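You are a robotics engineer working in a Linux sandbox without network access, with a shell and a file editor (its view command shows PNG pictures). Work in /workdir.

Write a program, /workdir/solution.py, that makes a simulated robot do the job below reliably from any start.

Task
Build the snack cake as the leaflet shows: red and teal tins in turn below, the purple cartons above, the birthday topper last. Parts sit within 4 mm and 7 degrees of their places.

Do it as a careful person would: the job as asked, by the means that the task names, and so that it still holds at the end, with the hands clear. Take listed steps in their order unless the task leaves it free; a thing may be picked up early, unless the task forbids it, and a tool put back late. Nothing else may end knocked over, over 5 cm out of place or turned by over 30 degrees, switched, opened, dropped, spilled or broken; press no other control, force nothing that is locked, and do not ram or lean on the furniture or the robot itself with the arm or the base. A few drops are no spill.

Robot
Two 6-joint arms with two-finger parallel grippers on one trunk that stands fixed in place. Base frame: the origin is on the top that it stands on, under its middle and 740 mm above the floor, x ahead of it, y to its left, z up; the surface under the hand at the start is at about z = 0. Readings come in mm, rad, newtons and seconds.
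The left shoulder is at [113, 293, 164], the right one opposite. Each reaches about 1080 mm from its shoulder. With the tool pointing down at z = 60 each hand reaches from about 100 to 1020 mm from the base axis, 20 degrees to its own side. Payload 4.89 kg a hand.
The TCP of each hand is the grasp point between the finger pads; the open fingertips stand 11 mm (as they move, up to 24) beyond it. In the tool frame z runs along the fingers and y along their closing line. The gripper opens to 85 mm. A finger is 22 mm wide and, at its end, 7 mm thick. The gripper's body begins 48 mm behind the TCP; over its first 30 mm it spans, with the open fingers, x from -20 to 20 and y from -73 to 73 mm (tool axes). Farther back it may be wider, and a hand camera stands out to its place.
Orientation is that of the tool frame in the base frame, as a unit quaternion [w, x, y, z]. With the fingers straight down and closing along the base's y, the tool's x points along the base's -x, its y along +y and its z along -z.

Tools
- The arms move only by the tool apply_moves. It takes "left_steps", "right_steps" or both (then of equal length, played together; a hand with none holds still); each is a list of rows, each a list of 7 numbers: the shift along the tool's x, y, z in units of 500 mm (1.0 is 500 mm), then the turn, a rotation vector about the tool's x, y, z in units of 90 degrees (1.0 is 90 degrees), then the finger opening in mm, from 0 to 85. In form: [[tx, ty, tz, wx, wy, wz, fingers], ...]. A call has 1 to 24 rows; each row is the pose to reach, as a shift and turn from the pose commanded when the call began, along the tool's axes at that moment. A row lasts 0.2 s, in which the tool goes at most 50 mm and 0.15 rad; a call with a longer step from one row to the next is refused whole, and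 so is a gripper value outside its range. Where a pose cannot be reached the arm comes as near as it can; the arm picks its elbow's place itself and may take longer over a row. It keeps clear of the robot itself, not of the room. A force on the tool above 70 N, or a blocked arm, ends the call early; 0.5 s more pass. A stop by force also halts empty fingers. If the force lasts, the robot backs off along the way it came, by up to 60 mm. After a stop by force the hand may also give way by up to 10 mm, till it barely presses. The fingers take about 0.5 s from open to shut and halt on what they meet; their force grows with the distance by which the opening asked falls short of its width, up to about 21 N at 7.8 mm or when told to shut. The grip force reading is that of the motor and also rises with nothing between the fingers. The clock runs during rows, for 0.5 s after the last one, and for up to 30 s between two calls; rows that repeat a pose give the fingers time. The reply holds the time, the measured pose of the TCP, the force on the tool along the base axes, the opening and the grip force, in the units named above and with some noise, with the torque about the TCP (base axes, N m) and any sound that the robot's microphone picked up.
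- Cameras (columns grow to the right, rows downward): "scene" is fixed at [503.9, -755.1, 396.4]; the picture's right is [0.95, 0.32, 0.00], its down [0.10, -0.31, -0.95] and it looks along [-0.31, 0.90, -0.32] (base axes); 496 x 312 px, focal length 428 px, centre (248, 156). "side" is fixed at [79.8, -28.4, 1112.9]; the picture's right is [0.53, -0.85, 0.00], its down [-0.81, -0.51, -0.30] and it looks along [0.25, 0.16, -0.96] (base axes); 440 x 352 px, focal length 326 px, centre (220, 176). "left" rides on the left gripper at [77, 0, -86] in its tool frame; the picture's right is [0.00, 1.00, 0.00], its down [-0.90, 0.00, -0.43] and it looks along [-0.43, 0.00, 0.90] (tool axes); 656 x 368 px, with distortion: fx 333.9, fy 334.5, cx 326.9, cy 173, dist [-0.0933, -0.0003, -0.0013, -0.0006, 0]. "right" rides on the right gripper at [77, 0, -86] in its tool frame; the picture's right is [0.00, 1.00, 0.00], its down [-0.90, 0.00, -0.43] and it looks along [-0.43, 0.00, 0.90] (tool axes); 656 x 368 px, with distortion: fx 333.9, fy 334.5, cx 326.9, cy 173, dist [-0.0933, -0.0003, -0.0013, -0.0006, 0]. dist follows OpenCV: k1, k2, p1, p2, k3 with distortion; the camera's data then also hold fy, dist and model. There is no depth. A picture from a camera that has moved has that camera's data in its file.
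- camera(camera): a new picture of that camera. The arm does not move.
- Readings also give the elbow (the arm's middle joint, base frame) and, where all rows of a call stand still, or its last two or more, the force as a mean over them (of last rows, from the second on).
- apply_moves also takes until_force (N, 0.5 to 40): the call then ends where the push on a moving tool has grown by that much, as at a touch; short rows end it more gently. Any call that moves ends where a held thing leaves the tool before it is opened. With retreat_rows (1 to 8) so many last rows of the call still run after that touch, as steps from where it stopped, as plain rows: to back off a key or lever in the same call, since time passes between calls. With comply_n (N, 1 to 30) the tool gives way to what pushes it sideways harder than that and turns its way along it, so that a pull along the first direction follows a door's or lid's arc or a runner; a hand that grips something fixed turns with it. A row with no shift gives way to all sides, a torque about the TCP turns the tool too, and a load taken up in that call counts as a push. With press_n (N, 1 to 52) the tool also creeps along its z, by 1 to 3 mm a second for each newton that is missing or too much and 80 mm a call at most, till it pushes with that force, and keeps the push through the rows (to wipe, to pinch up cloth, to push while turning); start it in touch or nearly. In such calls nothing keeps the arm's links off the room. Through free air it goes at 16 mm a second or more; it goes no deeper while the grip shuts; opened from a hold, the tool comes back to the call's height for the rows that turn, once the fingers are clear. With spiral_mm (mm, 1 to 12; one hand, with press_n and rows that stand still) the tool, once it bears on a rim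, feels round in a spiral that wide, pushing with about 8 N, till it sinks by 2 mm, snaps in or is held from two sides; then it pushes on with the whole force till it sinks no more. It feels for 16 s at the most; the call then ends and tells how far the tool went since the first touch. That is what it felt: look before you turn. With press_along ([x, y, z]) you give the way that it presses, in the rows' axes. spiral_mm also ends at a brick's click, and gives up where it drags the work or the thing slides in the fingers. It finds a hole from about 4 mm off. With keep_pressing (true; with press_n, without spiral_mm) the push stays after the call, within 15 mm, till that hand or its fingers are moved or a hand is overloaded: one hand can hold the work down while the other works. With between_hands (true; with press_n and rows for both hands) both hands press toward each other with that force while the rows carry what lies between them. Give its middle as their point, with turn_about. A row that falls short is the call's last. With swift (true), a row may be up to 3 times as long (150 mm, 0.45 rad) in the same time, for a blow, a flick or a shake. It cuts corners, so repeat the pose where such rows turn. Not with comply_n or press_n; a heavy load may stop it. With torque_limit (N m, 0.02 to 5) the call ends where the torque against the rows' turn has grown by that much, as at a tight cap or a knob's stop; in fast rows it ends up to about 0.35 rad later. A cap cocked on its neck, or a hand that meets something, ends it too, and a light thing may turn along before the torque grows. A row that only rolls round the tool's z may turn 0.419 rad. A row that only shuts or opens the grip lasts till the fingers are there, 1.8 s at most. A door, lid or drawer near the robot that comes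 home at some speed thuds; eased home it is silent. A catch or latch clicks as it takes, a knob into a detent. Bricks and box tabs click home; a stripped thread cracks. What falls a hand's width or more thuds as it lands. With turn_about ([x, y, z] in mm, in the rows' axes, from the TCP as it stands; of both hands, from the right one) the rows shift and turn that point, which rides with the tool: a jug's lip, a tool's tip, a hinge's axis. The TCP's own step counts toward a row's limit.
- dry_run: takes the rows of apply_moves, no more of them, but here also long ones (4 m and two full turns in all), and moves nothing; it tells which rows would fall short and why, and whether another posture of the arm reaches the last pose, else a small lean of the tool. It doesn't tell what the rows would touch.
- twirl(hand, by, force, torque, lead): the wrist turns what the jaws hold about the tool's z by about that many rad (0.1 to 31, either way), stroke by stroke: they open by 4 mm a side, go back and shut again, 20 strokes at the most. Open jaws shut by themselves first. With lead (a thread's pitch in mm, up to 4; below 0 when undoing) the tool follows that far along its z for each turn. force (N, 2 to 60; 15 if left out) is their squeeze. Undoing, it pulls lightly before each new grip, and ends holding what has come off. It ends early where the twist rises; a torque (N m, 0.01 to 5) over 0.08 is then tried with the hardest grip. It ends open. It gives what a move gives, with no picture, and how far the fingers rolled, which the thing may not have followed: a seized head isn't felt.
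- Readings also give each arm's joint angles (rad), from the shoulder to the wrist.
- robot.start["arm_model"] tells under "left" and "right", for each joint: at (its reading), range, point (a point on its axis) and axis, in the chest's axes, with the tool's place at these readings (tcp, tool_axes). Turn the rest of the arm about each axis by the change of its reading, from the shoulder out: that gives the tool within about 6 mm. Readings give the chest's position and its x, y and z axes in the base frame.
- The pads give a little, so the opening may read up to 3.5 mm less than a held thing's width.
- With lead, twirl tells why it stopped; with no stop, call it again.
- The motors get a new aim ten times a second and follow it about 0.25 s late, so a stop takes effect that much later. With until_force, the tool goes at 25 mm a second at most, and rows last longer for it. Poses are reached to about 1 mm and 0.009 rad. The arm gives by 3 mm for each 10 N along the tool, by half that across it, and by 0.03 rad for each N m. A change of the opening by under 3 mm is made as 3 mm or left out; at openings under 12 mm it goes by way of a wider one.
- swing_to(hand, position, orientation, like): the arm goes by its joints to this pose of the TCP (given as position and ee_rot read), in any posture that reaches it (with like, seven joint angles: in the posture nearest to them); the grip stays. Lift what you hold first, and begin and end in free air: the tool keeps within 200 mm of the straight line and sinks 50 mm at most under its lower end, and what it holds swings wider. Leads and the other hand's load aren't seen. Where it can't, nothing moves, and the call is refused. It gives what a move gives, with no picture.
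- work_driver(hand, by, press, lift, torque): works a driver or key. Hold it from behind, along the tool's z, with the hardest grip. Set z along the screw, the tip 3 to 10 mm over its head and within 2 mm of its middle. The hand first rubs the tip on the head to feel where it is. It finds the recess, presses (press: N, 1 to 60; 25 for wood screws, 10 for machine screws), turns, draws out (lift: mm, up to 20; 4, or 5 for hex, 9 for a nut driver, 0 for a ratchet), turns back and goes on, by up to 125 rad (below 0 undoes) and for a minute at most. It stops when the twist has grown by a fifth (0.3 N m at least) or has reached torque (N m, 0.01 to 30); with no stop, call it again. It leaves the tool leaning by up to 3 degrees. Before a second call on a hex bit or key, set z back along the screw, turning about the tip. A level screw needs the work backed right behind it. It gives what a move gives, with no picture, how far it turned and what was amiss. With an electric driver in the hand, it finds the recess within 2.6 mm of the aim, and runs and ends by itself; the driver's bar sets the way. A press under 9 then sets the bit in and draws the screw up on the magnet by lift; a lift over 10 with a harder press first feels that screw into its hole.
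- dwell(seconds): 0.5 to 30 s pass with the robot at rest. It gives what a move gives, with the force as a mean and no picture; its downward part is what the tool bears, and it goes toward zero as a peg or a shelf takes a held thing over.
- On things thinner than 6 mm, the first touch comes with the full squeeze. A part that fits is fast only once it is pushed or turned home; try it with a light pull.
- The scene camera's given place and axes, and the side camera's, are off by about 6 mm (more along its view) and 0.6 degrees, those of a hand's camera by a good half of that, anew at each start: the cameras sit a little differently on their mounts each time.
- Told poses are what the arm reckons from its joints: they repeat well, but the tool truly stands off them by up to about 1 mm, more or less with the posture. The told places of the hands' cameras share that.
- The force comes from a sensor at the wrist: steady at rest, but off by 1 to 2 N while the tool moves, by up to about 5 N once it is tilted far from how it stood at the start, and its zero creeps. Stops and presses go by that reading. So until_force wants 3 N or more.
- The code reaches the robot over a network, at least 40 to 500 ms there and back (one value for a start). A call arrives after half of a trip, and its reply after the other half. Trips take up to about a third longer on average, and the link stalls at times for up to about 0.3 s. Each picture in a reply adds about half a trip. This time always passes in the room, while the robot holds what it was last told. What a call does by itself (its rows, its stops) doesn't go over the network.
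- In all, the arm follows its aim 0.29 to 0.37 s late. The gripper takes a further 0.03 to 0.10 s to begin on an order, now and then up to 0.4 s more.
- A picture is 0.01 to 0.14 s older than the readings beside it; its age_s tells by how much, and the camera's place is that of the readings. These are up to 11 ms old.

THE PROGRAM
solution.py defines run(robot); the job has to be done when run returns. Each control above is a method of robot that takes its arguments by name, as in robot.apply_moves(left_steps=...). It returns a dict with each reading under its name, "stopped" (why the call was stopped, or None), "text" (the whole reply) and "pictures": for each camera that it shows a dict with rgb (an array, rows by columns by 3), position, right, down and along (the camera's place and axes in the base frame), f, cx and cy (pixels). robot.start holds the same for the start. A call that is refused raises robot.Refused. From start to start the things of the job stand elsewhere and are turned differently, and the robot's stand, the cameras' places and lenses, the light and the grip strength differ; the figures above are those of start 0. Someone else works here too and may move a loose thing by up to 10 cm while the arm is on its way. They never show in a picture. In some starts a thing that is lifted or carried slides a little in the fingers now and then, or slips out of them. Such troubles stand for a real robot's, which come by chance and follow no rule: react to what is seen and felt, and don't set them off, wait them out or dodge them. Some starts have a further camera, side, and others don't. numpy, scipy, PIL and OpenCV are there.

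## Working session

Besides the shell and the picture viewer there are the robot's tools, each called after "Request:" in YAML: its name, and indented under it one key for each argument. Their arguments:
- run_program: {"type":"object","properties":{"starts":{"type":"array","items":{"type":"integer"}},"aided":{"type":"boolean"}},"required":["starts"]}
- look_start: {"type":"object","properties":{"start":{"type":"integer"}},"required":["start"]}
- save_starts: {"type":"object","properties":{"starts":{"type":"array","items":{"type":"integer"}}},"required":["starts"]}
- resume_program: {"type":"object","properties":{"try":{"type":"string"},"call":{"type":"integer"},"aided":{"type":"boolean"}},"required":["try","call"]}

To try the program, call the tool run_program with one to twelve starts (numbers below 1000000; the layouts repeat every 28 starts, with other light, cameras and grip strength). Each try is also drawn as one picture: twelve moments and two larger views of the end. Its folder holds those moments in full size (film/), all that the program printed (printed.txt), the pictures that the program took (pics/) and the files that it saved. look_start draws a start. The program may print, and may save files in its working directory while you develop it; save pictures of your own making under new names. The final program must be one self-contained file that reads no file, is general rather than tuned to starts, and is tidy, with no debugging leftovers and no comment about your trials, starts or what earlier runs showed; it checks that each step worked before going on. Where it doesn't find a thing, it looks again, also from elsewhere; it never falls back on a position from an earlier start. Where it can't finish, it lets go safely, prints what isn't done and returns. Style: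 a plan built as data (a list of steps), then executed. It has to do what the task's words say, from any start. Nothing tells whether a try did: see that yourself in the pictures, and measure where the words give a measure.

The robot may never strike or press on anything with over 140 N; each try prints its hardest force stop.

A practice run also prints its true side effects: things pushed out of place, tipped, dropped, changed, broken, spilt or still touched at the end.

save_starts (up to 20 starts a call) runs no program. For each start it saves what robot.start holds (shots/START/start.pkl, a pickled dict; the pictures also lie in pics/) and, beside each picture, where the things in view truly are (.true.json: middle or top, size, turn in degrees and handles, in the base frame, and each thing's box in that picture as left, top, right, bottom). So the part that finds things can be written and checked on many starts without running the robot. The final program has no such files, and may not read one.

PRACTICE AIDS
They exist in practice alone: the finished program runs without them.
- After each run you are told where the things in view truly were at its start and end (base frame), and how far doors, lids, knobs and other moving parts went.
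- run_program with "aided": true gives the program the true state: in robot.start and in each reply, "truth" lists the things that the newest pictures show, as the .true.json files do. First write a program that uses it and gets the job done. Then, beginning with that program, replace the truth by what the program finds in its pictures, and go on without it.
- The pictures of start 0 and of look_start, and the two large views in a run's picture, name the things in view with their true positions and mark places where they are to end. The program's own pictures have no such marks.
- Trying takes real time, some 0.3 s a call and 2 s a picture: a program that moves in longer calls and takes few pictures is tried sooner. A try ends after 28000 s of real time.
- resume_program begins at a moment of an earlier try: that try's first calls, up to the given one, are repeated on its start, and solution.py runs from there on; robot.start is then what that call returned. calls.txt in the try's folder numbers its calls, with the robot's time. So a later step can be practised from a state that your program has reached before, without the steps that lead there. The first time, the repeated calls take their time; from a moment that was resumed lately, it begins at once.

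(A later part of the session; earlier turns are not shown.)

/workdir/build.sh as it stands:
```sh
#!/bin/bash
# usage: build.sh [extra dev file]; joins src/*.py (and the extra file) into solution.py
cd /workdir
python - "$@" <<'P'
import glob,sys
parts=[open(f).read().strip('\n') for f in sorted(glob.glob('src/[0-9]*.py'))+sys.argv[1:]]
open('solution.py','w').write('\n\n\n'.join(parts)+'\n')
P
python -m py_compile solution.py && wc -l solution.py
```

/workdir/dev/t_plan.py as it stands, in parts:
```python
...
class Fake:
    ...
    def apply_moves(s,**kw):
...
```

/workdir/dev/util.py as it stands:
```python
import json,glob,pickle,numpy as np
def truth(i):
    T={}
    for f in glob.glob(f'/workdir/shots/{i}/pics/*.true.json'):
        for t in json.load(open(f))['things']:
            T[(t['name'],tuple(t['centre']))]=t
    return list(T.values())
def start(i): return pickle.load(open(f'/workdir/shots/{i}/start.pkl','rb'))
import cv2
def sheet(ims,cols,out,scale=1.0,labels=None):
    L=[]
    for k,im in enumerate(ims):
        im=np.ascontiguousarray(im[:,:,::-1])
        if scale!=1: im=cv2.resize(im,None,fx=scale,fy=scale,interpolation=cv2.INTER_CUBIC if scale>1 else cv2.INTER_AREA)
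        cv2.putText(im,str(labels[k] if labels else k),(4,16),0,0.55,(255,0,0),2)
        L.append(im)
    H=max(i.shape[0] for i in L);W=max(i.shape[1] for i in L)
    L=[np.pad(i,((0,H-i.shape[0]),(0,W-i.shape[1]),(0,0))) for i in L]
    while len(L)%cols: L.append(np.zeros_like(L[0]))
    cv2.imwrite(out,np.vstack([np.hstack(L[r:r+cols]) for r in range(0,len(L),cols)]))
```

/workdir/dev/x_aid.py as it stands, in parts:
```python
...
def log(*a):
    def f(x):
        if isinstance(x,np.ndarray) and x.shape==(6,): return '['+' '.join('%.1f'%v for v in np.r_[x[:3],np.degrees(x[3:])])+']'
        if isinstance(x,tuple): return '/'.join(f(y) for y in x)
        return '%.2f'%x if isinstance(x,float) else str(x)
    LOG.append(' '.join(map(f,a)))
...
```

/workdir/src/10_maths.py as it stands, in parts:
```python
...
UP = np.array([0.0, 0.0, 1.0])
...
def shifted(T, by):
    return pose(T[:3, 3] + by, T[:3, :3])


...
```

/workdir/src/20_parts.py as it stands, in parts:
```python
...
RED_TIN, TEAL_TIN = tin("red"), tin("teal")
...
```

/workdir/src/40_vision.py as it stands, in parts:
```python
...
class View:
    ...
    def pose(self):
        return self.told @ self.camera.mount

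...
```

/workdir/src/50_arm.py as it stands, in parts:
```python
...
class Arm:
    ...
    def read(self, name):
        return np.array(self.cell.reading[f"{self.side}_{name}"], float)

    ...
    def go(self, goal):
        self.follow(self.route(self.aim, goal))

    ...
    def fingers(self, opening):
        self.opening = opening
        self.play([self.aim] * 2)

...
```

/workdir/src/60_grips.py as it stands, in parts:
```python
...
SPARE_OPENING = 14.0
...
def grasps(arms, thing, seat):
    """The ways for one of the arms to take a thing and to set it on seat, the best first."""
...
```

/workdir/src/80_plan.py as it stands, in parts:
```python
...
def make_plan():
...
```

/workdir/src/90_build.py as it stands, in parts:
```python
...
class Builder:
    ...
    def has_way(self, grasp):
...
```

```bash
cd /workdir && cat src/70_cell.py src/80_plan.py src/90_build.py dev/x_aid.py dev/load.py
```

```text
# ---------------------------------------------------------------- looking at the table

STAND = Kind("mast foot", MAST_FOOT, MAST_FOOT, 360)
UNSEEN = Kind("unseen", [], [box(240, 1700, 0, 285, at=pose((590, 200, 0))),
                             box(470, 1700, 0, 95, at=pose((235, 200, 0)))], 360)
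SWEEPS = ([((350, y, 0), 450, 0, 90) for y in range(-430, 900, 140)],
          [((x, y, 0), 430, 15, 0) for x in (170, 500) for y in range(-400, 900, 300)])


def aimed(point, distance, slant, turn):
    """The tool pose whose camera has point in its clearest part, slant off the vertical."""
    looking = spin("z", turn) @ TOOL_DOWN @ spin("y", 16 - slant)
    ray = spin("y", -16) @ UP
    return pose(point - looking @ (CAMERA[:3, 3] + distance * ray), looking)


class Cell:
    """The robot, and what it knows of the things on the table."""

    def __init__(self, robot):
        self.robot, self.reading = robot, robot.start
        self.things = [Thing(STAND, pose())]
        self.fixtures = [MAST] + [drum(80, -40, 40, at=pose(picture["position"]))
                                  for name, picture in robot.start["pictures"].items()
                                  if name not in ("left", "right")]
        self.arms = [Arm(self, side) for side in ("left", "right")]

    def all(self, kind):
        return [thing for thing in self.things if thing.kind is kind]

    def nearest_arm(self, point):
        return min(self.arms, key=lambda arm: norm(arm.linkage.shoulder - point))

    def glance(self, point, distance, slant, turn):
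        """A picture of a point, as nearly from the wanted side as the nearer arm can take it."""
        point = np.array(point, float)
        arm = self.nearest_arm(point)
        ways = list(itertools.product((0, 15, 30), range(0, 360, 30), (1, 0.85)))
        goals = [aimed(point, distance * share, slant + more, turn + by) for more, by, share in ways]
        travel = abs(arm.linkage.joints(goals) - arm.joints) @ JOINT_WEIGHTS
        cost = travel / 4 + [more + abs(wrapped(by, 180)) / 2 + 99 * (1 - share) for more, by, share in ways]
        goals = [goals[k] for k in np.argsort(cost)]
        arm.other.make_way(goals[:1])
        arm.go_to_any(goals)
        return arm.look()

    def vantage(self, arm, thing, near):
        """A picture of a thing from a pose above near that shows much of it."""
        offsets = [(x, y, z) for z in (0, 40, 90) for x in (0, -50, 50, 110) for y in (0, -60, 60, -120, 120)]
        ahead = spin("z", heading(near @ pose(turn=spin("z", 90))) - 90)
        goals, merits = arm.open_among([shifted(near, ahead @ by) for by in offsets]), []
        blank = View(self.robot.start["pictures"][arm.side], arm.camera, arm.gap, np.zeros((0, 4)))
        for goal in goals:
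            if arm.load:
                arm.load.pose = goal @ arm.grip
            points = blank.imagined(goal).edges(thing, self.things)[0]
            merits.append(math.log(len(points) + 1) - norm(change(near, goal)[:3]) / 150)
        arm.go_to_any(goals[np.argsort(merits)[::-1]])
        return arm.look()

    def survey(self):
        unseen = Thing(UNSEEN, pose())
        self.things.append(unseen)
        for sweep in SWEEPS[:1]:
            for look in sweep:
                try:
                    self.glance(*look)
                except Trouble as trouble:
                    print("no look at", look, trouble)
        self.things.remove(unseen)
        for arm in self.arms:
            arm.camera.balance(arm.views)
        self.detect()

    def calibrate(self, arm):
        """Learns how a camera sits on its hand, by turning the hand over a large part."""
        target = min(self.all(BOARD) + self.all(MIDDLE_TIER),
                     key=lambda t: abs(norm(t.pose[:3, 3] - arm.linkage.shoulder) - 520))
        x, y, _ = target.pose[:3, 3] - arm.linkage.shoulder
        above = target.pose[:3, 3] + 145 * UP
        goals = [pose(above + rise * UP, spin("z", math.degrees(math.atan2(y, x)) + turn) @ TOOL_DOWN)
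                 for turn, rise in ((0, 110), (-115, 0), (0, 0), (115, 0))]
        arm.other.make_way(goals)
        for goal in goals:
            try:
                arm.go_to_any([shifted(goal, rise * UP) for rise in (0, 40, 80)])
                arm.look()
            except Trouble as trouble:
                print("no look", trouble)
        things = [t for t in self.things if t.kind in (BOARD, MIDDLE_TIER, TOP_TIER)]
        for reach in (8, 5):
            score = fit(things, arm.views, self.things, ON_TABLE / 2, reach=reach, mount_slack=MOUNT_SLACK)
        print("mount", arm.side, score, np.round(change(pose(), arm.camera.mount) * (1, 1, 1, 1e3, 1e3, 1e3), 1))
# ---------------------------------------------------------------- the plan

@dataclass(eq=False)
class Step:
    """Set a part on its base. seat: its pose in the base's frame; depth: how far it goes in.

    Steps of one stage may come in any order. thing is the part once it sits.
    """
    stage: int
    kind: Kind
    base: Kind
    seat: np.ndarray
    depth: float
    thing: Thing = None


def make_plan():
    return [
        Step(1, PILLAR, BOARD, pose(16 * UP), 22),
        *(Step(2, TEAL_TIN if k % 2 else RED_TIN, BOARD, around(68, angle, 16), 12)
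          for k, angle in enumerate(TIN_ANGLES)),
        Step(3, MIDDLE_TIER, PILLAR, pose(91 * UP), 13),
        *(Step(4, CARTON, MIDDLE_TIER, around(50, angle, 6) @ around(0, 90), 10)
          for angle in CARTON_ANGLES),
        Step(5, TOP_TIER, MIDDLE_TIER, pose(70 * UP), 13),
        Step(6, TOPPER, TOP_TIER, pose(21 * UP), 23),
    ]
# ---------------------------------------------------------------- building

IN_HAND = np.array([4, 0.3, 4, 0.004, 0.08, 0.008])
ON_CAKE = np.array([3, 3, 1.5, 0.01, 0.01, 0.05])
TOUCH = 4.0


class Builder:
    def __init__(self, robot, plan):
        self.cell, self.plan = Cell(robot), plan

    def loose(self, kind):
        return [t for t in self.cell.all(kind) if all(t is not step.thing for step in self.plan)]

    def base(self, step):
        return self.cell.all(step.base)[0]

    def seat(self, step):
        return self.base(step).pose @ step.seat

    def choose(self, steps):
        """The next step and a grasp for it; what a shoulder could get in the way of goes first."""
        shoulder = self.cell.nearest_arm(self.cell.all(BOARD)[0].pose[:3, 3]).linkage.shoulder

        def rank(grasp):
            x, y, _ = (grasp.thing.pose[:3, 3] - shoulder) * np.sign(shoulder)
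            return grasp.cost - 6 * max(math.atan2(y, x), 0)

        for step in sorted(steps, key=lambda s: -norm(self.seat(s)[:3, 3] - shoulder)):
            offers = [grasps(self.cell.arms, t, self.seat(step)) for t in self.loose(step.kind)]
            for grasp in itertools.islice(heapq.merge(*offers, key=rank), 12):
                if self.has_way(grasp):
                    return step, grasp
        raise Trouble("no arm can bring it to its place")

    def has_way(self, grasp):
        arm, thing = grasp.arm, grasp.thing
        taking, setting = thing.pose @ grasp.tool, grasp.seat @ grasp.tool
        arm.other.make_way([taking, setting])
        trial = copy.copy(arm)
        try:
            trial.opening = grasp.width + SPARE_OPENING
            trial.route(arm.aim, taking)
            trial.opening = grasp.width - SQUEEZE
            trial.load, trial.grip = thing, inverse(grasp.tool)
            trial.route(taking, setting)
        except Trouble:
            return False
        return True

    def take(self, grasp):
        arm, thing, cell = grasp.arm, grasp.thing, self.cell
        arm.fingers(grasp.width + SPARE_OPENING)
        tool = thing.pose @ grasp.tool
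        view = cell.vantage(arm, thing, tool @ pose(-70 * UP))
        before = thing.pose
        score = fit([thing], [view], cell.things, reach=14)
        log("see", thing.kind.name, score, change(before, thing.pose))
        if score[0] < 0.5:
            raise Trouble("it is no longer where it was")
        legs = arm.route(arm.aim, thing.pose @ grasp.tool)
        arm.follow(legs[:-1])
        arm.follow(legs[-1:], 12, until_force=6)
        view, before = arm.look(), thing.pose
        score = fit([thing], [view], cell.things, reach=14)
        log("near", score, change(before, thing.pose))
        arm.fingers(grasp.width - SQUEEZE)
        log("gap", arm.gap, arm.read("grasp_force"))
        if abs(arm.gap + 1 - grasp.width) > 3.5:
            raise Trouble("the fingers did not close on it")
        arm.load, arm.grip = thing, inverse(grasp.tool)

    def check_load(self, arm, view):
        before = arm.grip
        score = fit([arm.load], [view], self.cell.things, IN_HAND, view.tool, reach=24)
        arm.grip = inverse(view.tool) @ arm.load.pose
        log("load", score, change(pose(), arm.grip @ inverse(before)))

    def check_base(self, step, view):
        base = self.base(step)
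        before = base.pose
        score = fit([base], [view], self.cell.things, ON_TABLE / 2 if base.kind is BOARD else ON_CAKE)
        log("base", score, change(before, base.pose))
        if score[1] < 25 or score[0] < 0.5:
            base.pose = before

    def set_down(self, step, grasp):
        arm, cell = grasp.arm, self.cell
        turn = inverse(self.seat(step)) @ grasp.seat
        turn = min(alike(step.kind), key=lambda t: abs(wrapped(heading(t) - heading(turn)))) if step.kind.period else pose(turn=spin("z", heading(turn)))

        def tool(height):
            return shifted(self.seat(step) @ turn, height * UP) @ inverse(arm.grip)

        view = cell.vantage(arm, self.base(step), tool(step.depth + 18))
        self.check_load(arm, view)
        self.check_base(step, view)
        arm.go(tool(step.depth + 6))
        view = arm.look()
        self.check_load(arm, view)
        self.check_base(step, view)
        self.insert(arm, step, tool)
        step.thing = arm.load
        step.thing.pose = self.seat(step) @ turn
        arm.fingers(grasp.width + SPARE_OPENING)
        arm.load = None
        view = cell.vantage(arm, step.thing, arm.aim @ pose(-60 * UP))
        before = step.thing.pose
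        score = fit([step.thing], [view], cell.things, ON_CAKE)
        log("placed", score, change(before, step.thing.pose))

    def insert(self, arm, step, tool):
        arm.glide(tool(step.depth + 3))
        log("aim", change(arm.pose @ arm.grip, tool(step.depth + 3) @ arm.grip))
        way = between(arm.aim, tool(-4), 2.0)[1:]
        stopped = arm.play(way, until_force=TOUCH)
        height = (arm.pose @ arm.grip)[2, 3] - self.seat(step)[2, 3]
        log("touch", stopped, height, arm.read("force"), arm.read("moment"))
        if height > 3:
            down = arm.aim[:3, :3].T @ -UP
            stopped = arm.play([arm.aim] * 3, press_n=8, spiral_mm=4, press_along=list(map(float, down)))
            height = (arm.pose @ arm.grip)[2, 3] - self.seat(step)[2, 3]
            log("spiral", stopped, height, arm.read("force"), arm.read("moment"), self.cell.reading["text"][-300:])

    def run(self):
        cell = self.cell
        cell.survey()
        for arm in cell.arms:
            cell.calibrate(arm)
        for stage in sorted({step.stage for step in self.plan}):
            while True:
                steps = [s for s in self.plan if s.stage == stage and not s.thing]
                if not steps:
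                    break
                step, grasp = self.choose(steps)
                log("==", step.kind.name, grasp.arm.side, grasp.cost, 180 - lean(grasp.tool), cell.reading["clock"])
                self.take(grasp)
                self.set_down(step, grasp)


def run(robot):
    Builder(robot, make_plan()).run()
import pickle, traceback, time
np.set_printoptions(precision=2,suppress=True,linewidth=170)
def log(*a):
    def f(x):
        if isinstance(x,np.ndarray) and x.shape==(6,): return '['+' '.join('%.1f'%v for v in np.r_[x[:3],np.degrees(x[3:])])+']'
        if isinstance(x,tuple): return '/'.join(f(y) for y in x)
        return '%.2f'%x if isinstance(x,float) else str(x)
    LOG.append(' '.join(map(f,a)))
LOG=[];TRUTH={};VIEWS=[]
NAMES={'round cake board':BOARD,'square pillar':PILLAR,'red wafer roll tin':RED_TIN,'teal wafer roll tin':TEAL_TIN,'middle tier':MIDDLE_TIER,'plum drop carton':CARTON,'top tier':TOP_TIER,'birthday topper':TOPPER,'topper holder':HOLDER,'leaflet':LEAFLET}
class Spy:
    def __init__(s,r): s.r=r;s.start=r.start;s.Refused=r.Refused;s.note(r.start)
    def note(s,x):
        for t in x.get('truth') or []:
            if not any(n==t['name'] and norm(np.subtract(c,t['centre']))<15 for n,c in TRUTH): TRUTH[t['name'],tuple(t['centre'])]=t
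        return x
    def __getattr__(s,n): return lambda **k:s.note(getattr(s.r,n)(**k))
def _detect(self):
    for t in TRUTH.values():
        k=NAMES.get(t['name'])
        if k is None: continue
        T=pose((*t['centre'][:2],5 if k is TOPPER else 0),spin('z',t.get('yaw',0)))
        if k is LEAFLET: T=T@pose(turn=spin('z',90))@pose((-96.5,0,0))
        if k is BOARD and T[1,0]>0: T=T@pose(turn=spin('z',180))
        self.things.append(Thing(k,T))
    log('survey',len(TRUTH),self.reading['clock'])
    pickle.dump(list(TRUTH.values()),open('truth.pkl','wb'))
if 'detect' not in vars(Cell): Cell.detect=_detect
_look=Arm.look
def _look2(self):
    v=_look(self);VIEWS.append(dict(side=self.side,told=v.told,rgb=v.rgb,free=np.packbits(v.free),focal=v.focal,centre=v.centre,dist=v.dist,mount=v.camera.mount,gain=v.camera.gain,things=[(t.kind.name,t.pose,t is self.load) for t in self.cell.things]));LOG.append(f'#{len(VIEWS)-1}');return v
Arm.look=_look2
_run=run
def run(robot):
    try: _run(Spy(robot))
    except Exception: LOG.append(traceback.format_exc()[-900:]);print(LOG[-1][-200:])
    finally:
        open('log.txt','w').write('\n'.join(LOG).replace('\n#',' #')+'\n');pickle.dump(VIEWS,open('views.pkl','wb'))
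import glob,pickle,time,sys,os
for _f in sorted(glob.glob('/workdir/src/[0-9]*.py')): exec(compile(open(_f).read(),_f,'exec'))
sys.path.insert(0,'/workdir/dev')
from util import truth,start,sheet
np.set_printoptions(precision=2,suppress=True,linewidth=170)
NAMES={'round cake board':BOARD,'square pillar':PILLAR,'red wafer roll tin':RED_TIN,'teal wafer roll tin':TEAL_TIN,'middle tier':MIDDLE_TIER,'plum drop carton':CARTON,'top tier':TOP_TIER,'birthday topper':TOPPER,'topper holder':HOLDER,'leaflet':LEAFLET}
def things_of(tr):
    out=[]
    for t in tr:
        k=NAMES.get(t['name'])
        if k is None: continue
        T=pose((*t['centre'][:2],5 if k is TOPPER else 0),spin('z',t.get('yaw',0)))
        if k is LEAFLET: T=T@pose(turn=spin('z',90))@pose((-96.5,0,0))
        out.append(Thing(k,T))
    return out
def overlay(v,things,scene,z=3,crop=True):
    im=cv2.resize(v.rgb,None,fx=z,fy=z,interpolation=cv2.INTER_CUBIC);im[cv2.resize(v.free,None,fx=z,fy=z)==0]//=2;Q=[]
    for t in things:
        p,a,ti=v.edges(t,scene)
        if not len(p): continue
        o,f=peaks(v.profiles(p,a,ti,2),2);q=((v.pixels(p)+.5)*z).astype(int);Q.append(q)
        for x,g in zip(q,f&(abs(o)<1)): cv2.circle(im,x,1,(0,255,0) if g else (255,0,255),-1)
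    if crop and Q:
        q=np.vstack(Q);a=np.maximum(q.min(0)-20,0);b=q.max(0)+20;im=im[a[1]:b[1],a[0]:b[0]]
    return im
KINDS={k.name:k for k in list(NAMES.values())+[STAND,UNSEEN]}
def views_of(run):
    d=glob.glob(f'/workdir/runs/{run:03d}_*')[0] if isinstance(run,int) else run
    out=[]
    for r in pickle.load(open(d+'/views.pkl','rb')):
        v=View.__new__(View);v.__dict__.update({k:r[k] for k in('side','told','rgb','focal','centre','dist')});v.tool=v.told@inverse(CAMERA)
        v.free=np.unpackbits(r['free']).reshape(v.rgb.shape[:2]);v.camera=Camera(r['mount'],r['gain']);v.things=[Thing(KINDS[n],T) for n,T,h in r['things']];v.load=next((t for t,x in zip(v.things,r['things']) if x[2]),None);out.append(v)
    return out
```

View /workdir/start0/pics/000_scene.png

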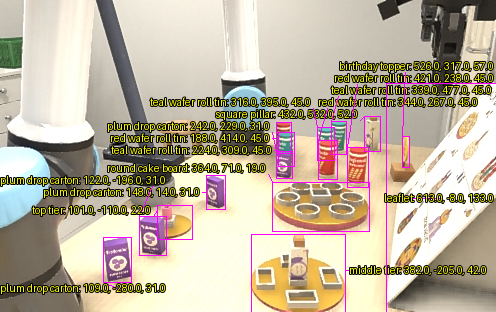

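```bash
cd /workdir && cat dev/x_sq.py; cat runs/011_start1/log.txt | cut -c1-200 | tail -50; ls runs/011_start1; cat dev/util.py
```

```text
def _run(robot):
    b=Builder(robot,make_plan());cell=b.cell;cell.detect()
    tins=[t for t in cell.things if t.kind in(RED_TIN,TEAL_TIN)];cs=cell.all(CARTON)
    T=[[(56,41)]*8+[(56,40.5)]*5,[(56,40)]*8,[],[(56,39)]*8+[(56,38)]*3,[(44,x) for x in(41,41,40.5,40.5,40,40,39.5,39.5,39,39,38,38,37,37,36,35,34)],[(x+3,x) for x in(41,40.5,40.5,40,40,39.5,39.5,39,39)]]
    C=[[(x+3,x) for x in(36,35.5,35,35,34.5,34,34,33.5,33)]+[(38,x) for x in(32,31,30,28)],[],[],[(23,x) for x in(20,19.5,19,19,18.5,18,18,17,16,15,14,12)]]
    for t,trials,hold in list(zip(tins,T,[0]*6))+list(zip(cs,C,(1,1,1,0))):
        if not trials: continue
        k=t.kind;keep=k.holds;k.holds=keep[hold:hold+1]
        for g in grasps(cell.arms,t,shifted(t.pose,UP*130)):
            g.seat=shifted(t.pose,UP*130)
            if b.has_way(g): break
        k.holds=keep;arm=g.arm;out=[]
        arm.fingers(g.width+SPARE_OPENING);arm.go(t.pose@g.tool)
        for a,op in trials:
            arm.fingers(a);g0=arm.gap;t0=cell.reading['clock'];arm.fingers(op);r=f"{a}({g0})>{op}: {cell.reading['clock']-t0:.1f}s {arm.gap}/{arm.read('grasp_force')}"
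            cell.reading=robot.dwell(seconds=.5);out.append(r+f" {arm.gap}/{arm.read('grasp_force')}")
        log('==',k.name,t.pose[:2,3],' | '.join(out))
        arm.fingers(g.width+SPARE_OPENING)
survey 16 0.00
== red tin [290. 319.] 56(56.4)>41: 1.4s 41.5/0.6 41.5/0.8 | 56(56.9)>41: 1.3s 41.3/1.3 41.3/1.4 | 56(56.4)>41: 1.4s 41.5/0.6 41.5/0.7 | 56(56.9)>41: 1.3s 41.3/1.8 41.3/1.5 | 56(56.4)>41: 1.3s 41.5/0.
== teal tin [327. 418.] 56(55.9)>40: 1.3s 41.3/2.1 41.3/2.7 | 56(55.9)>40: 1.4s 40.8/2.5 40.8/2.4 | 56(55.9)>40: 1.3s 40.8/2.4 40.8/2.4 | 56(55.9)>40: 1.3s 40.8/2.0 40.8/2.5 | 56(55.7)>40: 1.4s 40.8/2
== teal tin [362. 527.] 56(55.7)>39: 1.4s 40.8/4.9 40.8/4.5 | 56(56.9)>39: 1.3s 40.8/4.8 40.8/4.7 | 56(56.9)>39: 2.2s 40.8/5.2 40.8/5.0 | 56(56.4)>39: 1.3s 40.8/5.9 40.8/5.6 | 56(56.4)>39: 1.6s 40.8/5
== red tin [185. 162.] 44(43.9)>41: 1.2s 41.5/0.4 41.5/0.8 | 44(44.4)>41: 1.1s 41.5/0.9 41.5/0.7 | 44(44.9)>40.5: 1.7s 42.5/0.1 39.1/0.1 | 44(44.4)>40.5: 1.1s 40.3/0.1 40.3/0.0 | 44(44.4)>40: 1.3s 40.
== teal tin [384. 305.] 44(43.7)>41: 1.1s 41.5/1.9 41.5/1.7 | 43.5(44.4)>40.5: 1.2s 41.5/2.2 41.5/2.2 | 43.5(44.4)>40.5: 1.1s 41.5/2.0 41.5/2.4 | 43(44.4)>40: 2.1s 41.3/2.8 41.3/3.0 | 43(42.7)>40: 1.2
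== carton [129.  36.] 39(39.1)>36: 1.2s 36.5/0.0 36.5/0.0 | 38.5(39.1)>35.5: 1.1s 35.5/0.6 35.5/1.0 | 38(38.9)>35: 1.2s 35.3/0.9 35.3/1.4 | 38(38.4)>35: 1.1s 36.0/1.3 36.0/0.6 | 37.5(38.9)>34.5: 1.6s 
== carton [ 250. -160.] 23(23.3)>20: 1.2s 19.9/0.1 19.9/0.0 | 23(23.3)>19.5: 1.1s 19.7/1.0 19.7/1.0 | 23(22.8)>19: 1.2s 19.7/1.8 19.7/1.7 | 23(23.5)>19: 1.3s 19.9/1.2 19.9/0.9 | 23(22.8)>18.5: 1.7s 18
calls.txt
film
film.png
log.txt
pics
printed.txt
solution.py
truth.pkl
views.pkl
import json,glob,pickle,numpy as np
def truth(i):
    T={}
    for f in glob.glob(f'/workdir/shots/{i}/pics/*.true.json'):
        for t in json.load(open(f))['things']:
            T[(t['name'],tuple(t['centre']))]=t
    return list(T.values())
def start(i): return pickle.load(open(f'/workdir/shots/{i}/start.pkl','rb'))
import cv2
def sheet(ims,cols,out,scale=1.0,labels=None):
    L=[]
    for k,im in enumerate(ims):
        im=np.ascontiguousarray(im[:,:,::-1])
        if scale!=1: im=cv2.resize(im,None,fx=scale,fy=scale,interpolation=cv2.INTER_CUBIC if scale>1 else cv2.INTER_AREA)
        cv2.putText(im,str(labels[k] if labels else k),(4,16),0,0.55,(255,0,0),2)
        L.append(im)
    H=max(i.shape[0] for i in L);W=max(i.shape[1] for i in L)
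    L=[np.pad(i,((0,H-i.shape[0]),(0,W-i.shape[1]),(0,0))) for i in L]
    while len(L)%cols: L.append(np.zeros_like(L[0]))
    cv2.imwrite(out,np.vstack([np.hstack(L[r:r+cols]) for r in range(0,len(L),cols)]))
```

```bash
cd /workdir && tr '|' '\n' < runs/011_start1/log.txt | paste -sd'|' | fold -w 220; cat runs/010_start1/log.txt | fold -w 220; cat runs/011_start1/printed.txt; head -30 runs/011_start1/calls.txt
```

```text
survey 16 0.00|== red tin [290. 319.] 56(56.4)>41: 1.4s 41.5/0.6 41.5/0.8 | 56(56.9)>41: 1.3s 41.3/1.3 41.3/1.4 | 56(56.4)>41: 1.4s 41.5/0.6 41.5/0.7 | 56(56.9)>41: 1.3s 41.3/1.8 41.3/1.5 | 56(56.4)>41: 1.3s 41.5/0.7 41.
5/1.1 | 56(56.9)>41: 1.4s 41.3/1.9 41.3/1.8 | 56(56.4)>41: 1.3s 41.5/0.9 41.5/0.9 | 56(56.9)>41: 1.4s 41.3/1.3 41.3/1.6 | 56(56.4)>40.5: 1.3s 41.3/2.0 41.3/1.9 | 56(55.9)>40.5: 1.4s 41.3/2.2 41.3/2.3 | 56(55.9)>40.5: 1.3
s 41.5/0.8 41.5/1.3 | 56(56.4)>40.5: 1.4s 41.3/1.5 41.3/1.6 | 56(55.9)>40.5: 1.3s 41.3/2.0 41.3/2.4|== teal tin [327. 418.] 56(55.9)>40: 1.3s 41.3/2.1 41.3/2.7 | 56(55.9)>40: 1.4s 40.8/2.5 40.8/2.4 | 56(55.9)>40: 1.3s 40
.8/2.4 40.8/2.4 | 56(55.9)>40: 1.3s 40.8/2.0 40.8/2.5 | 56(55.7)>40: 1.4s 40.8/2.6 40.8/2.3 | 56(55.7)>40: 1.3s 40.8/2.0 40.8/2.9 | 56(55.7)>40: 1.4s 40.8/2.4 40.8/2.5 | 56(55.7)>40: 1.3s 40.8/2.7 40.8/2.8|== teal tin [3
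62. 527.] 56(55.7)>39: 1.4s 40.8/4.9 40.8/4.5 | 56(56.9)>39: 1.3s 40.8/4.8 40.8/4.7 | 56(56.9)>39: 2.2s 40.8/5.2 40.8/5.0 | 56(56.4)>39: 1.3s 40.8/5.9 40.8/5.6 | 56(56.4)>39: 1.6s 40.8/5.3 40.8/5.6 | 56(56.4)>39: 1.3s 40
.8/5.5 40.8/5.9 | 56(56.4)>39: 1.6s 40.8/6.2 40.8/5.4 | 56(56.4)>39: 1.5s 40.8/5.4 40.8/4.6 | 56(56.4)>38: 1.6s 40.3/7.5 40.3/7.0 | 56(55.9)>38: 1.4s 40.3/6.6 40.3/6.8 | 56(55.9)>38: 1.3s 40.3/6.1 40.3/6.6|== red tin [18
5. 162.] 44(43.9)>41: 1.2s 41.5/0.4 41.5/0.8 | 44(44.4)>41: 1.1s 41.5/0.9 41.5/0.7 | 44(44.9)>40.5: 1.7s 42.5/0.1 39.1/0.1 | 44(44.4)>40.5: 1.1s 40.3/0.1 40.3/0.0 | 44(44.4)>40: 1.3s 40.3/0.1 40.3/0.1 | 44(44.4)>40: 1.2s
 40.3/0.1 40.3/0.1 | 44(44.4)>39.5: 1.3s 39.1/0.1 39.1/0.0 | 44(44.4)>39.5: 1.4s 39.1/0.0 39.1/0.1 | 44(44.4)>39: 1.3s 39.1/0.0 39.1/0.0 | 44(44.4)>39: 1.4s 39.1/0.1 39.1/0.0 | 44(44.4)>38: 1.3s 38.4/0.1 38.4/0.3 | 44(44
.4)>38: 1.4s 38.4/0.0 38.4/0.1 | 44(44.4)>37: 1.3s 37.9/3.0 37.9/2.6 | 44(43.9)>37: 1.4s 37.9/2.7 37.9/2.4 | 44(43.9)>36: 1.1s 37.9/4.7 37.9/5.1 | 44(44.4)>35: 1.6s 37.7/7.1 37.7/8.6 | 44(43.9)>34: 1.3s 37.7/11.2 37.7/11
.1|== teal tin [384. 305.] 44(43.7)>41: 1.1s 41.5/1.9 41.5/1.7 | 43.5(44.4)>40.5: 1.2s 41.5/2.2 41.5/2.2 | 43.5(44.4)>40.5: 1.1s 41.5/2.0 41.5/2.4 | 43(44.4)>40: 2.1s 41.3/2.8 41.3/3.0 | 43(42.7)>40: 1.2s 41.3/2.4 41.3/3
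.0 | 42.5(41.3)>39.5: 1.3s 41.3/4.1 41.3/3.9 | 42.5(42.7)>39.5: 1.2s 41.3/2.5 41.3/2.9 | 42(41.3)>39: 1.3s 40.8/6.1 40.8/5.8 | 42(43.2)>39: 1.6s 40.8/5.3 40.8/5.5|== carton [129.  36.] 39(39.1)>36: 1.2s 36.5/0.0 36.5/0.0
 | 38.5(39.1)>35.5: 1.1s 35.5/0.6 35.5/1.0 | 38(38.9)>35: 1.2s 35.3/0.9 35.3/1.4 | 38(38.4)>35: 1.1s 36.0/1.3 36.0/0.6 | 37.5(38.9)>34.5: 1.6s 35.3/0.1 35.3/0.2 | 37(37.9)>34: 1.1s 34.3/1.1 34.3/0.6 | 37(37.2)>34: 1.2s 3
4.3/0.0 34.3/0.1 | 36.5(37.2)>33.5: 1.1s 34.1/1.1 34.1/1.1 | 36(36.7)>33: 1.2s 33.6/2.0 33.6/1.5 | 38(38.4)>32: 2.1s 31.9/0.1 32.4/0.9 | 38(38.4)>31: 1.6s 31.7/0.1 31.9/1.0 | 38(37.9)>30: 1.3s 31.2/2.1 31.2/1.8 | 38(37.9
)>28: 1.4s 30.5/6.3 30.5/6.8|== carton [ 250. -160.] 23(23.3)>20: 1.2s 19.9/0.1 19.9/0.0 | 23(23.3)>19.5: 1.1s 19.7/1.0 19.7/1.0 | 23(22.8)>19: 1.2s 19.7/1.8 19.7/1.7 | 23(23.5)>19: 1.3s 19.9/1.2 19.9/0.9 | 23(22.8)>18.5
: 1.7s 18.7/0.3 19.2/1.0 | 23(22.8)>18: 1.2s 18.7/1.6 18.7/1.5 | 23(22.8)>18: 1.3s 18.7/2.5 18.7/2.0 | 23(23.5)>17: 1.4s 18.5/3.8 18.5/3.8 | 23(23.3)>16: 1.3s 18.0/5.5 18.0/6.3 | 23(22.8)>15: 1.4s 18.0/8.5 18.0/9.2 | 23(
23.3)>14: 1.3s 17.5/12.6 17.5/12.4 | 23(22.8)>12: 1.4s 17.5/16.2 17.5/15.9
#0 #1 #2 #3
survey 17 23.90 #4 #5 #6 #7 #8 #9 #10 #11
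== red tin [290. 319.] 41 0.00 #12
0.81/256
gap 41.50 1.0
gap 41.50 0.3
weight [ 0.7  0.  -0.4] 41.50 0.8 #13
load 0.84/299 [-0.4 0.1 -0.5 -0.1 -0.2 -0.0]
== teal tin [327. 418.] 40 0.00 #14
0.72/257
gap 43.70 0.1
gap 39.60 0.1
weight [ 0.3  0.1 -0.9] 39.60 0.1 #15
load 0.25/305 [-1.2 0.3 11.6 -0.1 -5.8 -0.0]
== red tin [207. 468.] 39 15.00 #16
0.89/282
gap 40.80 4.1
gap 40.80 4.1
the left arm fell short
Traceback (most recent call last):
  File "solution.py", line 1214, in run
    try: _run(Spy(robot))
         ~~~~^^^^^^^^^^^^
  File "solution.py", line 1245, in _run
    arm.load=None;t.pose=seat;arm.fingers(g.width+SPARE_OPENING);arm.glide(shifted(arm.aim,60*UP))
                                                                 ~~~~~~~~~^^^^^^^^^^^^^^^^^^^^^^^^
  File "solution.py", line 824, in glide
    self.follow([between(self.aim, goal, min(8.0, pace / 2))], pace, **options)
    ~~~~~~~~~~~^^^^^^^^^^^^^^^^^^^^^^^^^^^^^^^^^^^^^^^^^^^^^^^^^^^^^^^^^^^^^^^^
  File "solution.py", line 787, in follow
    raise Trouble(f"the {self.side} arm fell short")
<run_path>.Trouble: the left arm fell short

1 1.5 s apply_moves
2 4.9 s apply_moves
3 6.0 s apply_moves
4 7.4 s apply_moves
5 8.5 s dwell
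6 9.9 s apply_moves
7 11.2 s apply_moves
8 12.4 s dwell
9 13.7 s apply_moves
10 15.1 s apply_moves
11 16.2 s dwell
12 17.6 s apply_moves
13 18.9 s apply_moves
14 20.1 s dwell
15 21.6 s apply_moves
16 22.9 s apply_moves
17 24.1 s dwell
18 25.4 s apply_moves
19 26.8 s apply_moves
20 27.9 s dwell
21 29.3 s apply_moves
22 30.6 s apply_moves
23 31.8 s dwell
24 33.1 s apply_moves
25 34.5 s apply_moves
26 35.6 s dwell
27 37.0 s apply_moves
28 38.3 s apply_moves
29 39.5 s dwell
30 40.8 s apply_moves
```

```bash
cd /workdir && cat > dev/x_sq.py <<'E'
def _run(robot):
    b=Builder(robot,make_plan());cell=b.cell;cell.detect()
    tins=[t for t in cell.things if t.kind in(RED_TIN,TEAL_TIN)]
    A=39.5;O=56
    def raw(arm,rows):
        t0=cell.reading['clock']
        cell.reading=robot.apply_moves(**{arm.side+'_steps':[[0,0,z/500,0,0,0,o] for z,o in rows]})
        return f"{cell.reading['clock']-t0:.1f}:{arm.gap}/{arm.read('grasp_force')}"
    S={'still2':[(0,A)]*2,
       'move':[(-1.2,O),(0,A),(0.1,A),(0,A),(0.1,A),(0,A)],
       'moveramp':[(-1.2*(k%2==0),O+(A-O)*(k+1)/6) for k in range(6)]+[(0,A)]*2,
       'still6':[(0,A)]*6,
       'stillramp':[(0,o) for o in(52,48.6,45.6,42.6,A,A)],
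       'movebig':[(-6,O),(-3,A),(0,A),(0,A),(0,A)]}
    for t,(name,rows) in zip(tins,S.items()):
        k=t.kind
        for g in grasps(cell.arms,t,shifted(t.pose,UP*130)):
            g.seat=shifted(t.pose,UP*130)
            if b.has_way(g): break
        arm=g.arm;out=[]
        arm.fingers(g.width+SPARE_OPENING);arm.go(t.pose@g.tool)
        for n in range(40):
            r=raw(arm,rows);f=arm.read('grasp_force')
            if f<2: r+='!'+raw(arm,[(0,A)]*2)
            out.append(r);bad=arm.read('grasp_force')<1.5
            raw(arm,[(0,O)]*2)
            if bad: break
        log('==',name,len(out),' '.join(out))
E
./build.sh dev/x_aid.py dev/x_sq.py
```

```text
1247 solution.py
```

Request:
run_program:
  starts: [1,29]
  aided: true

```text
start 1: the program ran to its end; ended at 374 s after 211 calls; force stops 0; side effects: cake tin0 broken; picture: runs/012_start1/film.png
truly, at the start (base frame, mm): round cake board middle [372.0, 93.0, 19.0], turned -147.0 degrees; square pillar middle [491.0, 276.0, 52.0], turned 25.0 degrees; red wafer roll tin middle [290.0, 319.0, 45.0], turned -23.0 degrees; teal wafer roll tin middle [327.0, 418.0, 45.0], turned -9.0 degrees; red wafer roll tin middle [207.0, 468.0, 45.0], turned 151.0 degrees; teal wafer roll tin middle [362.0, 527.0, 45.0], turned -22.0 degrees; red wafer roll tin middle [185.0, 162.0, 45.0], turned -161.0 degrees; teal wafer roll tin middle [384.0, 305.0, 45.0], turned 100.0 degrees; middle tier middle [396.0, -189.0, 42.0], turned -3.0 degrees; plum drop carton middle [129.0, 36.0, 31.0], turned 159.0 degrees; plum drop carton middle [100.0, -271.0, 31.0], turned 143.0 degrees; plum drop carton middle [105.0, -173.0, 31.0], turned 148.0 degrees; plum drop carton middle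 [250.0, -160.0, 31.0], turned -75.0 degrees; top tier middle [407.0, -347.0, 22.0], turned 96.0 degrees; birthday topper middle [428.0, 422.0, 57.0], turned -113.0 degrees; leaflet middle [624.0, 100.0, 133.0], turned -90.0 degrees
truly, at the end (base frame, mm): round cake board middle [372.0, 93.0, 19.0], turned -147.0 degrees; square pillar middle [491.0, 276.0, 52.0], turned 25.0 degrees; red wafer roll tin middle [290.0, 319.0, 45.0], turned -23.0 degrees; teal wafer roll tin middle [327.0, 418.0, 45.0], turned -9.0 degrees; red wafer roll tin middle [207.0, 468.0, 45.0], turned 151.0 degrees; teal wafer roll tin middle [362.0, 527.0, 45.0], turned -22.0 degrees; red wafer roll tin middle [184.0, 163.0, 45.0], turned -163.0 degrees; teal wafer roll tin middle [378.0, 304.0, 45.0], turned 99.0 degrees; middle tier middle [396.0, -189.0, 42.0], turned -3.0 degrees; plum drop carton middle [129.0, 36.0, 31.0], turned 159.0 degrees; plum drop carton middle [100.0, -271.0, 31.0], turned 143.0 degrees; plum drop carton middle [105.0, -173.0, 31.0], turned 148.0 degrees; plum drop carton middle [250.0, -160.0, 31.0], turned -75.0 degrees; top tier middle [407.0, -347.0, 22.0], turned 96.0 degrees; birthday topper middle [428.0, 422.0, 57.0], turned -113.0 degrees; topper holder middle [428.0, 422.0, 15.0], turned 67.0 degrees

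start 29: the program ran to its end; ended at 490 s after 271 calls; force stops 0; side effects: cake tin0 broken; cake tin2 broken; cake tin4 broken; cake tin5 broken; picture: runs/012_start29/film.png
truly, at the start (base frame, mm): round cake board middle [372.0, 93.0, 19.0], turned -147.0 degrees; square pillar middle [491.0, 276.0, 52.0], turned 25.0 degrees; red wafer roll tin middle [290.0, 319.0, 45.0], turned -23.0 degrees; teal wafer roll tin middle [327.0, 418.0, 45.0], turned -9.0 degrees; red wafer roll tin middle [207.0, 468.0, 45.0], turned 151.0 degrees; teal wafer roll tin middle [362.0, 527.0, 45.0], turned -22.0 degrees; red wafer roll tin middle [185.0, 162.0, 45.0], turned -161.0 degrees; teal wafer roll tin middle [384.0, 305.0, 45.0], turned 100.0 degrees; middle tier middle [396.0, -189.0, 42.0], turned -3.0 degrees; plum drop carton middle [129.0, 36.0, 31.0], turned 159.0 degrees; plum drop carton middle [100.0, -271.0, 31.0], turned 143.0 degrees; plum drop carton middle [105.0, -173.0, 31.0], turned 148.0 degrees; plum drop carton middle [250.0, -160.0, 31.0], turned -75.0 degrees; top tier middle [407.0, -347.0, 22.0], turned 96.0 degrees; birthday topper middle [428.0, 422.0, 57.0], turned -113.0 degrees; ceiling light switch rocker middle [734.0, 500.0, 403.0], turned to 7.0 degrees (shut -7.0, open 7.0)
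truly, at the end (base frame, mm): round cake board middle [372.0, 93.0, 19.0], turned -147.0 degrees; square pillar middle [491.0, 276.0, 52.0], turned 25.0 degrees; red wafer roll tin middle [290.0, 319.0, 45.0], turned -23.0 degrees; teal wafer roll tin middle [326.0, 417.0, 45.0], turned -9.0 degrees; red wafer roll tin middle [207.0, 468.0, 45.0], turned 151.0 degrees; teal wafer roll tin middle [360.0, 526.0, 45.0], turned -21.0 degrees; red wafer roll tin middle [184.0, 162.0, 45.0], turned -162.0 degrees; teal wafer roll tin middle [376.0, 303.0, 45.0], turned 100.0 degrees; middle tier middle [396.0, -189.0, 42.0], turned -3.0 degrees; plum drop carton middle [129.0, 36.0, 31.0], turned 159.0 degrees; plum drop carton middle [100.0, -271.0, 31.0], turned 143.0 degrees; plum drop carton middle [105.0, -173.0, 31.0], turned 148.0 degrees; plum drop carton middle [250.0, -160.0, 31.0], turned -75.0 degrees; top tier middle [407.0, -347.0, 22.0], turned 96.0 degrees; birthday topper middle [428.0, 422.0, 57.0], turned -113.0 degrees; topper holder middle [428.0, 422.0, 15.0], turned 67.0 degrees
truly, parts that move: ceiling light switch rocker turns from -7 (shut) to 7 (open) degrees: 7 at the start, 7 to 7 on the way, 7 at the end
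```

```bash
cd /workdir && cat runs/012_start1/log.txt runs/012_start29/log.txt | fold -w 250
```

```text
survey 16 0.00
== still2 2 1.4:41.3/3.4 2.3:39.1/0.1!1.2:39.1/0.0
== move 4 1.9:40.8/3.1 1.9:40.8/3.2 2.2:40.3/2.0 2.0:40.3/1.0!1.1:40.3/1.0
== moveramp 2 2.9:40.3/2.5 2.3:40.3/0.7!1.2:40.3/1.3
== still6 7 2.1:41.3/3.7 2.3:40.8/5.2 2.1:41.3/2.9 2.1:41.3/3.4 2.3:41.3/2.6 2.3:40.3/1.8!1.2:40.3/1.5 2.2:40.3/1.0!1.1:40.3/0.4
== stillramp 40 2.2:41.3/3.7 2.0:41.3/3.5 2.0:41.3/3.2 2.0:41.3/3.5 2.0:41.3/4.0 1.9:41.3/3.1 1.9:41.3/3.5 1.9:41.3/3.6 1.9:41.3/3.1 1.9:40.8/5.0 2.1:41.3/3.3 1.9:41.3/3.5 1.9:41.3/3.7 1.9:41.3/3.5 1.9:41.3/3.1 1.9:41.3/3.2 2.0:41.3/3.6 2.2:40.8/5.6 
2.2:41.3/3.3 2.0:40.8/4.9 2.0:40.8/4.9 2.2:41.3/3.7 2.0:41.3/3.4 2.0:41.3/3.6 2.2:40.8/5.6 2.2:40.8/5.3 2.2:40.8/4.8 2.2:41.3/3.2 2.2:40.8/5.0 2.0:41.3/3.4 2.2:40.8/5.0 2.2:40.8/5.5 2.1:41.3/4.4 1.9:41.3/3.8 1.9:41.3/3.6 1.9:41.3/3.2 1.9:41.3/5.8 2.1
:41.3/3.4 2.1:41.3/5.2 2.1:41.3/3.0
== movebig 40 1.7:41.3/5.7 1.8:41.3/3.3 1.8:41.3/5.1 1.8:41.3/3.8 1.8:41.3/5.4 1.7:41.3/3.6 1.7:41.3/5.3 1.7:41.3/4.9 1.8:41.3/5.0 1.8:41.3/3.4 1.8:41.3/5.5 2.3:40.8/4.5 1.8:41.3/3.3 1.8:41.3/5.1 1.8:41.3/4.2 1.8:41.3/5.2 1.7:41.3/3.3 1.8:41.3/5.4 1.
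8:41.3/3.9 1.8:41.3/5.0 1.8:41.3/3.9 1.8:41.3/5.6 1.7:41.3/2.8 1.7:41.3/5.3 1.7:41.3/4.3 1.8:41.3/5.3 1.8:41.3/3.5 1.8:41.3/5.1 1.7:41.3/3.5 1.7:41.3/5.3 1.7:41.3/3.3 1.7:41.3/5.6 1.8:41.3/2.7 1.8:41.3/5.7 1.8:41.3/3.8 1.8:41.3/4.6 1.7:41.3/3.9 1.7:4
1.3/5.3 1.7:41.3/3.3 1.7:41.3/5.6
survey 16 0.00
== still2 4 1.4:41.2/5.4 1.4:41.2/4.2 1.4:41.2/4.4 2.0:40.0/0.0!1.2:40.0/0.0
== move 40 2.0:40.8/3.0 1.9:40.8/3.2 2.0:40.8/3.4 2.0:40.8/4.1 1.9:40.8/3.5 2.0:40.8/3.7 2.0:40.8/3.7 2.0:40.8/3.9 1.9:40.8/4.0 2.0:40.8/4.0 2.0:40.8/4.0 2.0:40.8/3.3 2.0:40.8/3.2 2.0:40.8/3.8 2.0:40.8/3.4 2.0:40.8/3.5 1.9:40.8/3.7 2.0:40.8/4.2 2.0:4
0.8/3.9 2.0:40.8/3.4 2.0:40.8/3.5 1.9:40.8/3.8 2.0:40.8/3.6 2.0:40.8/4.5 1.9:40.8/3.6 2.1:40.8/3.4 2.0:40.8/3.2 2.0:40.8/3.3 2.0:40.8/3.4 2.0:40.8/4.1 2.0:40.8/3.4 2.0:40.8/3.7 1.9:40.8/4.1 2.0:40.8/4.0 2.0:40.8/4.4 2.0:40.8/3.7 2.0:40.8/3.5 2.0:40.8
/4.2 2.0:40.8/4.2 2.0:40.8/3.1
== moveramp 5 2.4:40.8/5.0 2.4:40.8/4.5 2.3:40.8/3.4 2.4:40.8/4.8 2.6:39.3/0.1!1.2:39.3/0.0
== still6 40 2.2:41.2/5.8 2.2:41.2/4.3 2.1:40.8/5.3 2.2:40.8/4.2 2.2:40.8/3.4 2.1:40.8/3.9 2.2:40.8/4.2 2.2:40.8/4.6 2.2:40.8/3.5 2.2:40.8/3.7 2.2:40.8/4.0 2.2:40.8/4.1 2.2:40.8/3.5 2.2:40.8/3.7 2.1:40.8/3.9 2.2:40.8/3.8 2.2:40.8/3.4 2.2:40.8/3.6 2.2
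:40.8/4.1 2.2:40.8/3.8 2.6:40.8/3.5 2.2:40.8/4.0 2.2:40.8/3.7 2.2:40.8/3.5 2.1:40.8/3.9 2.2:40.8/4.1 2.2:40.8/3.6 2.2:40.8/3.8 2.2:40.8/4.0 2.2:40.8/3.5 2.2:40.8/3.8 2.2:40.8/4.2 2.2:40.8/3.6 2.1:40.8/3.8 2.2:40.8/4.1 2.2:40.8/4.1 2.2:40.8/3.8 2.1:40
.8/3.1 2.2:40.8/3.3 2.2:40.8/3.5
== stillramp 3 2.2:41.2/4.3 2.0:41.2/4.2 2.6:39.3/0.2!1.2:39.3/0.0
== movebig 34 1.8:41.2/6.3 1.8:41.2/5.3 2.5:41.2/4.4 1.8:41.2/4.1 1.8:41.2/4.0 1.8:41.2/4.1 1.8:41.2/3.9 1.8:41.2/4.1 1.8:41.2/3.5 1.8:41.2/4.2 1.7:41.2/3.9 1.8:41.2/4.1 1.8:41.2/4.2 1.8:41.2/3.9 1.8:41.2/3.7 1.8:41.2/4.4 1.8:41.2/4.1 1.7:41.2/4.4 1.
7:41.2/3.9 1.8:41.2/3.8 1.8:41.2/4.7 1.8:41.2/4.1 1.8:41.2/4.2 1.8:41.2/4.7 1.8:41.2/4.2 1.8:41.2/3.6 1.9:41.2/4.2 1.8:41.2/4.1 1.8:41.2/3.8 1.8:41.2/4.0 1.8:41.2/3.9 1.8:41.2/4.2 1.8:41.2/4.7 1.8:38.7/0.0!1.1:38.7/0.3
```

```bash
cd /workdir && cat > dev/x_sq2.py <<'E'
def _run(robot):
    t=[0]
    def raw(rows,show=False):
        r=[[0,0,z/500,0,0,0,o] for z,o in rows]
        x=robot.apply_moves(left_steps=r,right_steps=r)
        s=f"{x['clock']-t[0]:.1f}:{x['left_finger_gap']}/{x['left_grasp_force']},{x['right_finger_gap']}/{x['right_grasp_force']}";t[0]=x['clock']
        if show: log(x['text'])
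        return s
    raw([(0,56)]*2,True)
    for name,z in(('move',5),('still',0)):
        out=[]
        for n in range(90):
            out.append(raw([(z,40)])+' '+raw([(-z,56)]))
        log('==',name);[log(o) for o in out]
E
./build.sh dev/x_aid.py dev/x_sq2.py
```

```text
1233 solution.py
```

Request:
run_program:
  starts: [29]

```text
start 29: the program ran to its end; ended at 489 s after 361 calls; force stops 0; side effects: none; picture: runs/013_start29/film.png
truly, at the start (base frame, mm): round cake board middle [372.0, 93.0, 19.0], turned -147.0 degrees; square pillar middle [491.0, 276.0, 52.0], turned 25.0 degrees; red wafer roll tin middle [290.0, 319.0, 45.0], turned -23.0 degrees; teal wafer roll tin middle [327.0, 418.0, 45.0], turned -9.0 degrees; red wafer roll tin middle [207.0, 468.0, 45.0], turned 151.0 degrees; teal wafer roll tin middle [362.0, 527.0, 45.0], turned -22.0 degrees; red wafer roll tin middle [185.0, 162.0, 45.0], turned -161.0 degrees; teal wafer roll tin middle [384.0, 305.0, 45.0], turned 100.0 degrees; middle tier middle [396.0, -189.0, 42.0], turned -3.0 degrees; plum drop carton middle [129.0, 36.0, 31.0], turned 159.0 degrees; plum drop carton middle [100.0, -271.0, 31.0], turned 143.0 degrees; plum drop carton middle [105.0, -173.0, 31.0], turned 148.0 degrees; plum drop carton middle [250.0, -160.0, 31.0], turned -75.0 degrees; top tier middle [407.0, -347.0, 22.0], turned 96.0 degrees; birthday topper middle [428.0, 422.0, 57.0], turned -113.0 degrees; ceiling light switch rocker middle [734.0, 500.0, 403.0], turned to 7.0 degrees (shut -7.0, open 7.0)
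truly, at the end (base frame, mm): round cake board middle [372.0, 93.0, 19.0], turned -147.0 degrees; square pillar middle [491.0, 276.0, 52.0], turned 25.0 degrees; red wafer roll tin middle [290.0, 319.0, 45.0], turned -23.0 degrees; teal wafer roll tin middle [327.0, 418.0, 45.0], turned -9.0 degrees; red wafer roll tin middle [207.0, 468.0, 45.0], turned 151.0 degrees; teal wafer roll tin middle [362.0, 527.0, 45.0], turned -22.0 degrees; red wafer roll tin middle [185.0, 162.0, 45.0], turned -161.0 degrees; teal wafer roll tin middle [384.0, 305.0, 45.0], turned 100.0 degrees; middle tier middle [396.0, -189.0, 42.0], turned -3.0 degrees; plum drop carton middle [129.0, 36.0, 31.0], turned 159.0 degrees; plum drop carton middle [100.0, -271.0, 31.0], turned 143.0 degrees; plum drop carton middle [105.0, -173.0, 31.0], turned 148.0 degrees; plum drop carton middle [250.0, -160.0, 31.0], turned -75.0 degrees; top tier middle [407.0, -347.0, 22.0], turned 96.0 degrees; birthday topper middle [428.0, 422.0, 57.0], turned -113.0 degrees; ceiling light switch rocker middle [734.0, 500.0, 403.0], turned to 7.0 degrees (shut -7.0, open 7.0)
truly, parts that move: ceiling light switch rocker turns from -7 (shut) to 7 (open) degrees: 7 at the start, 7 to 7 on the way, 7 at the end
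```

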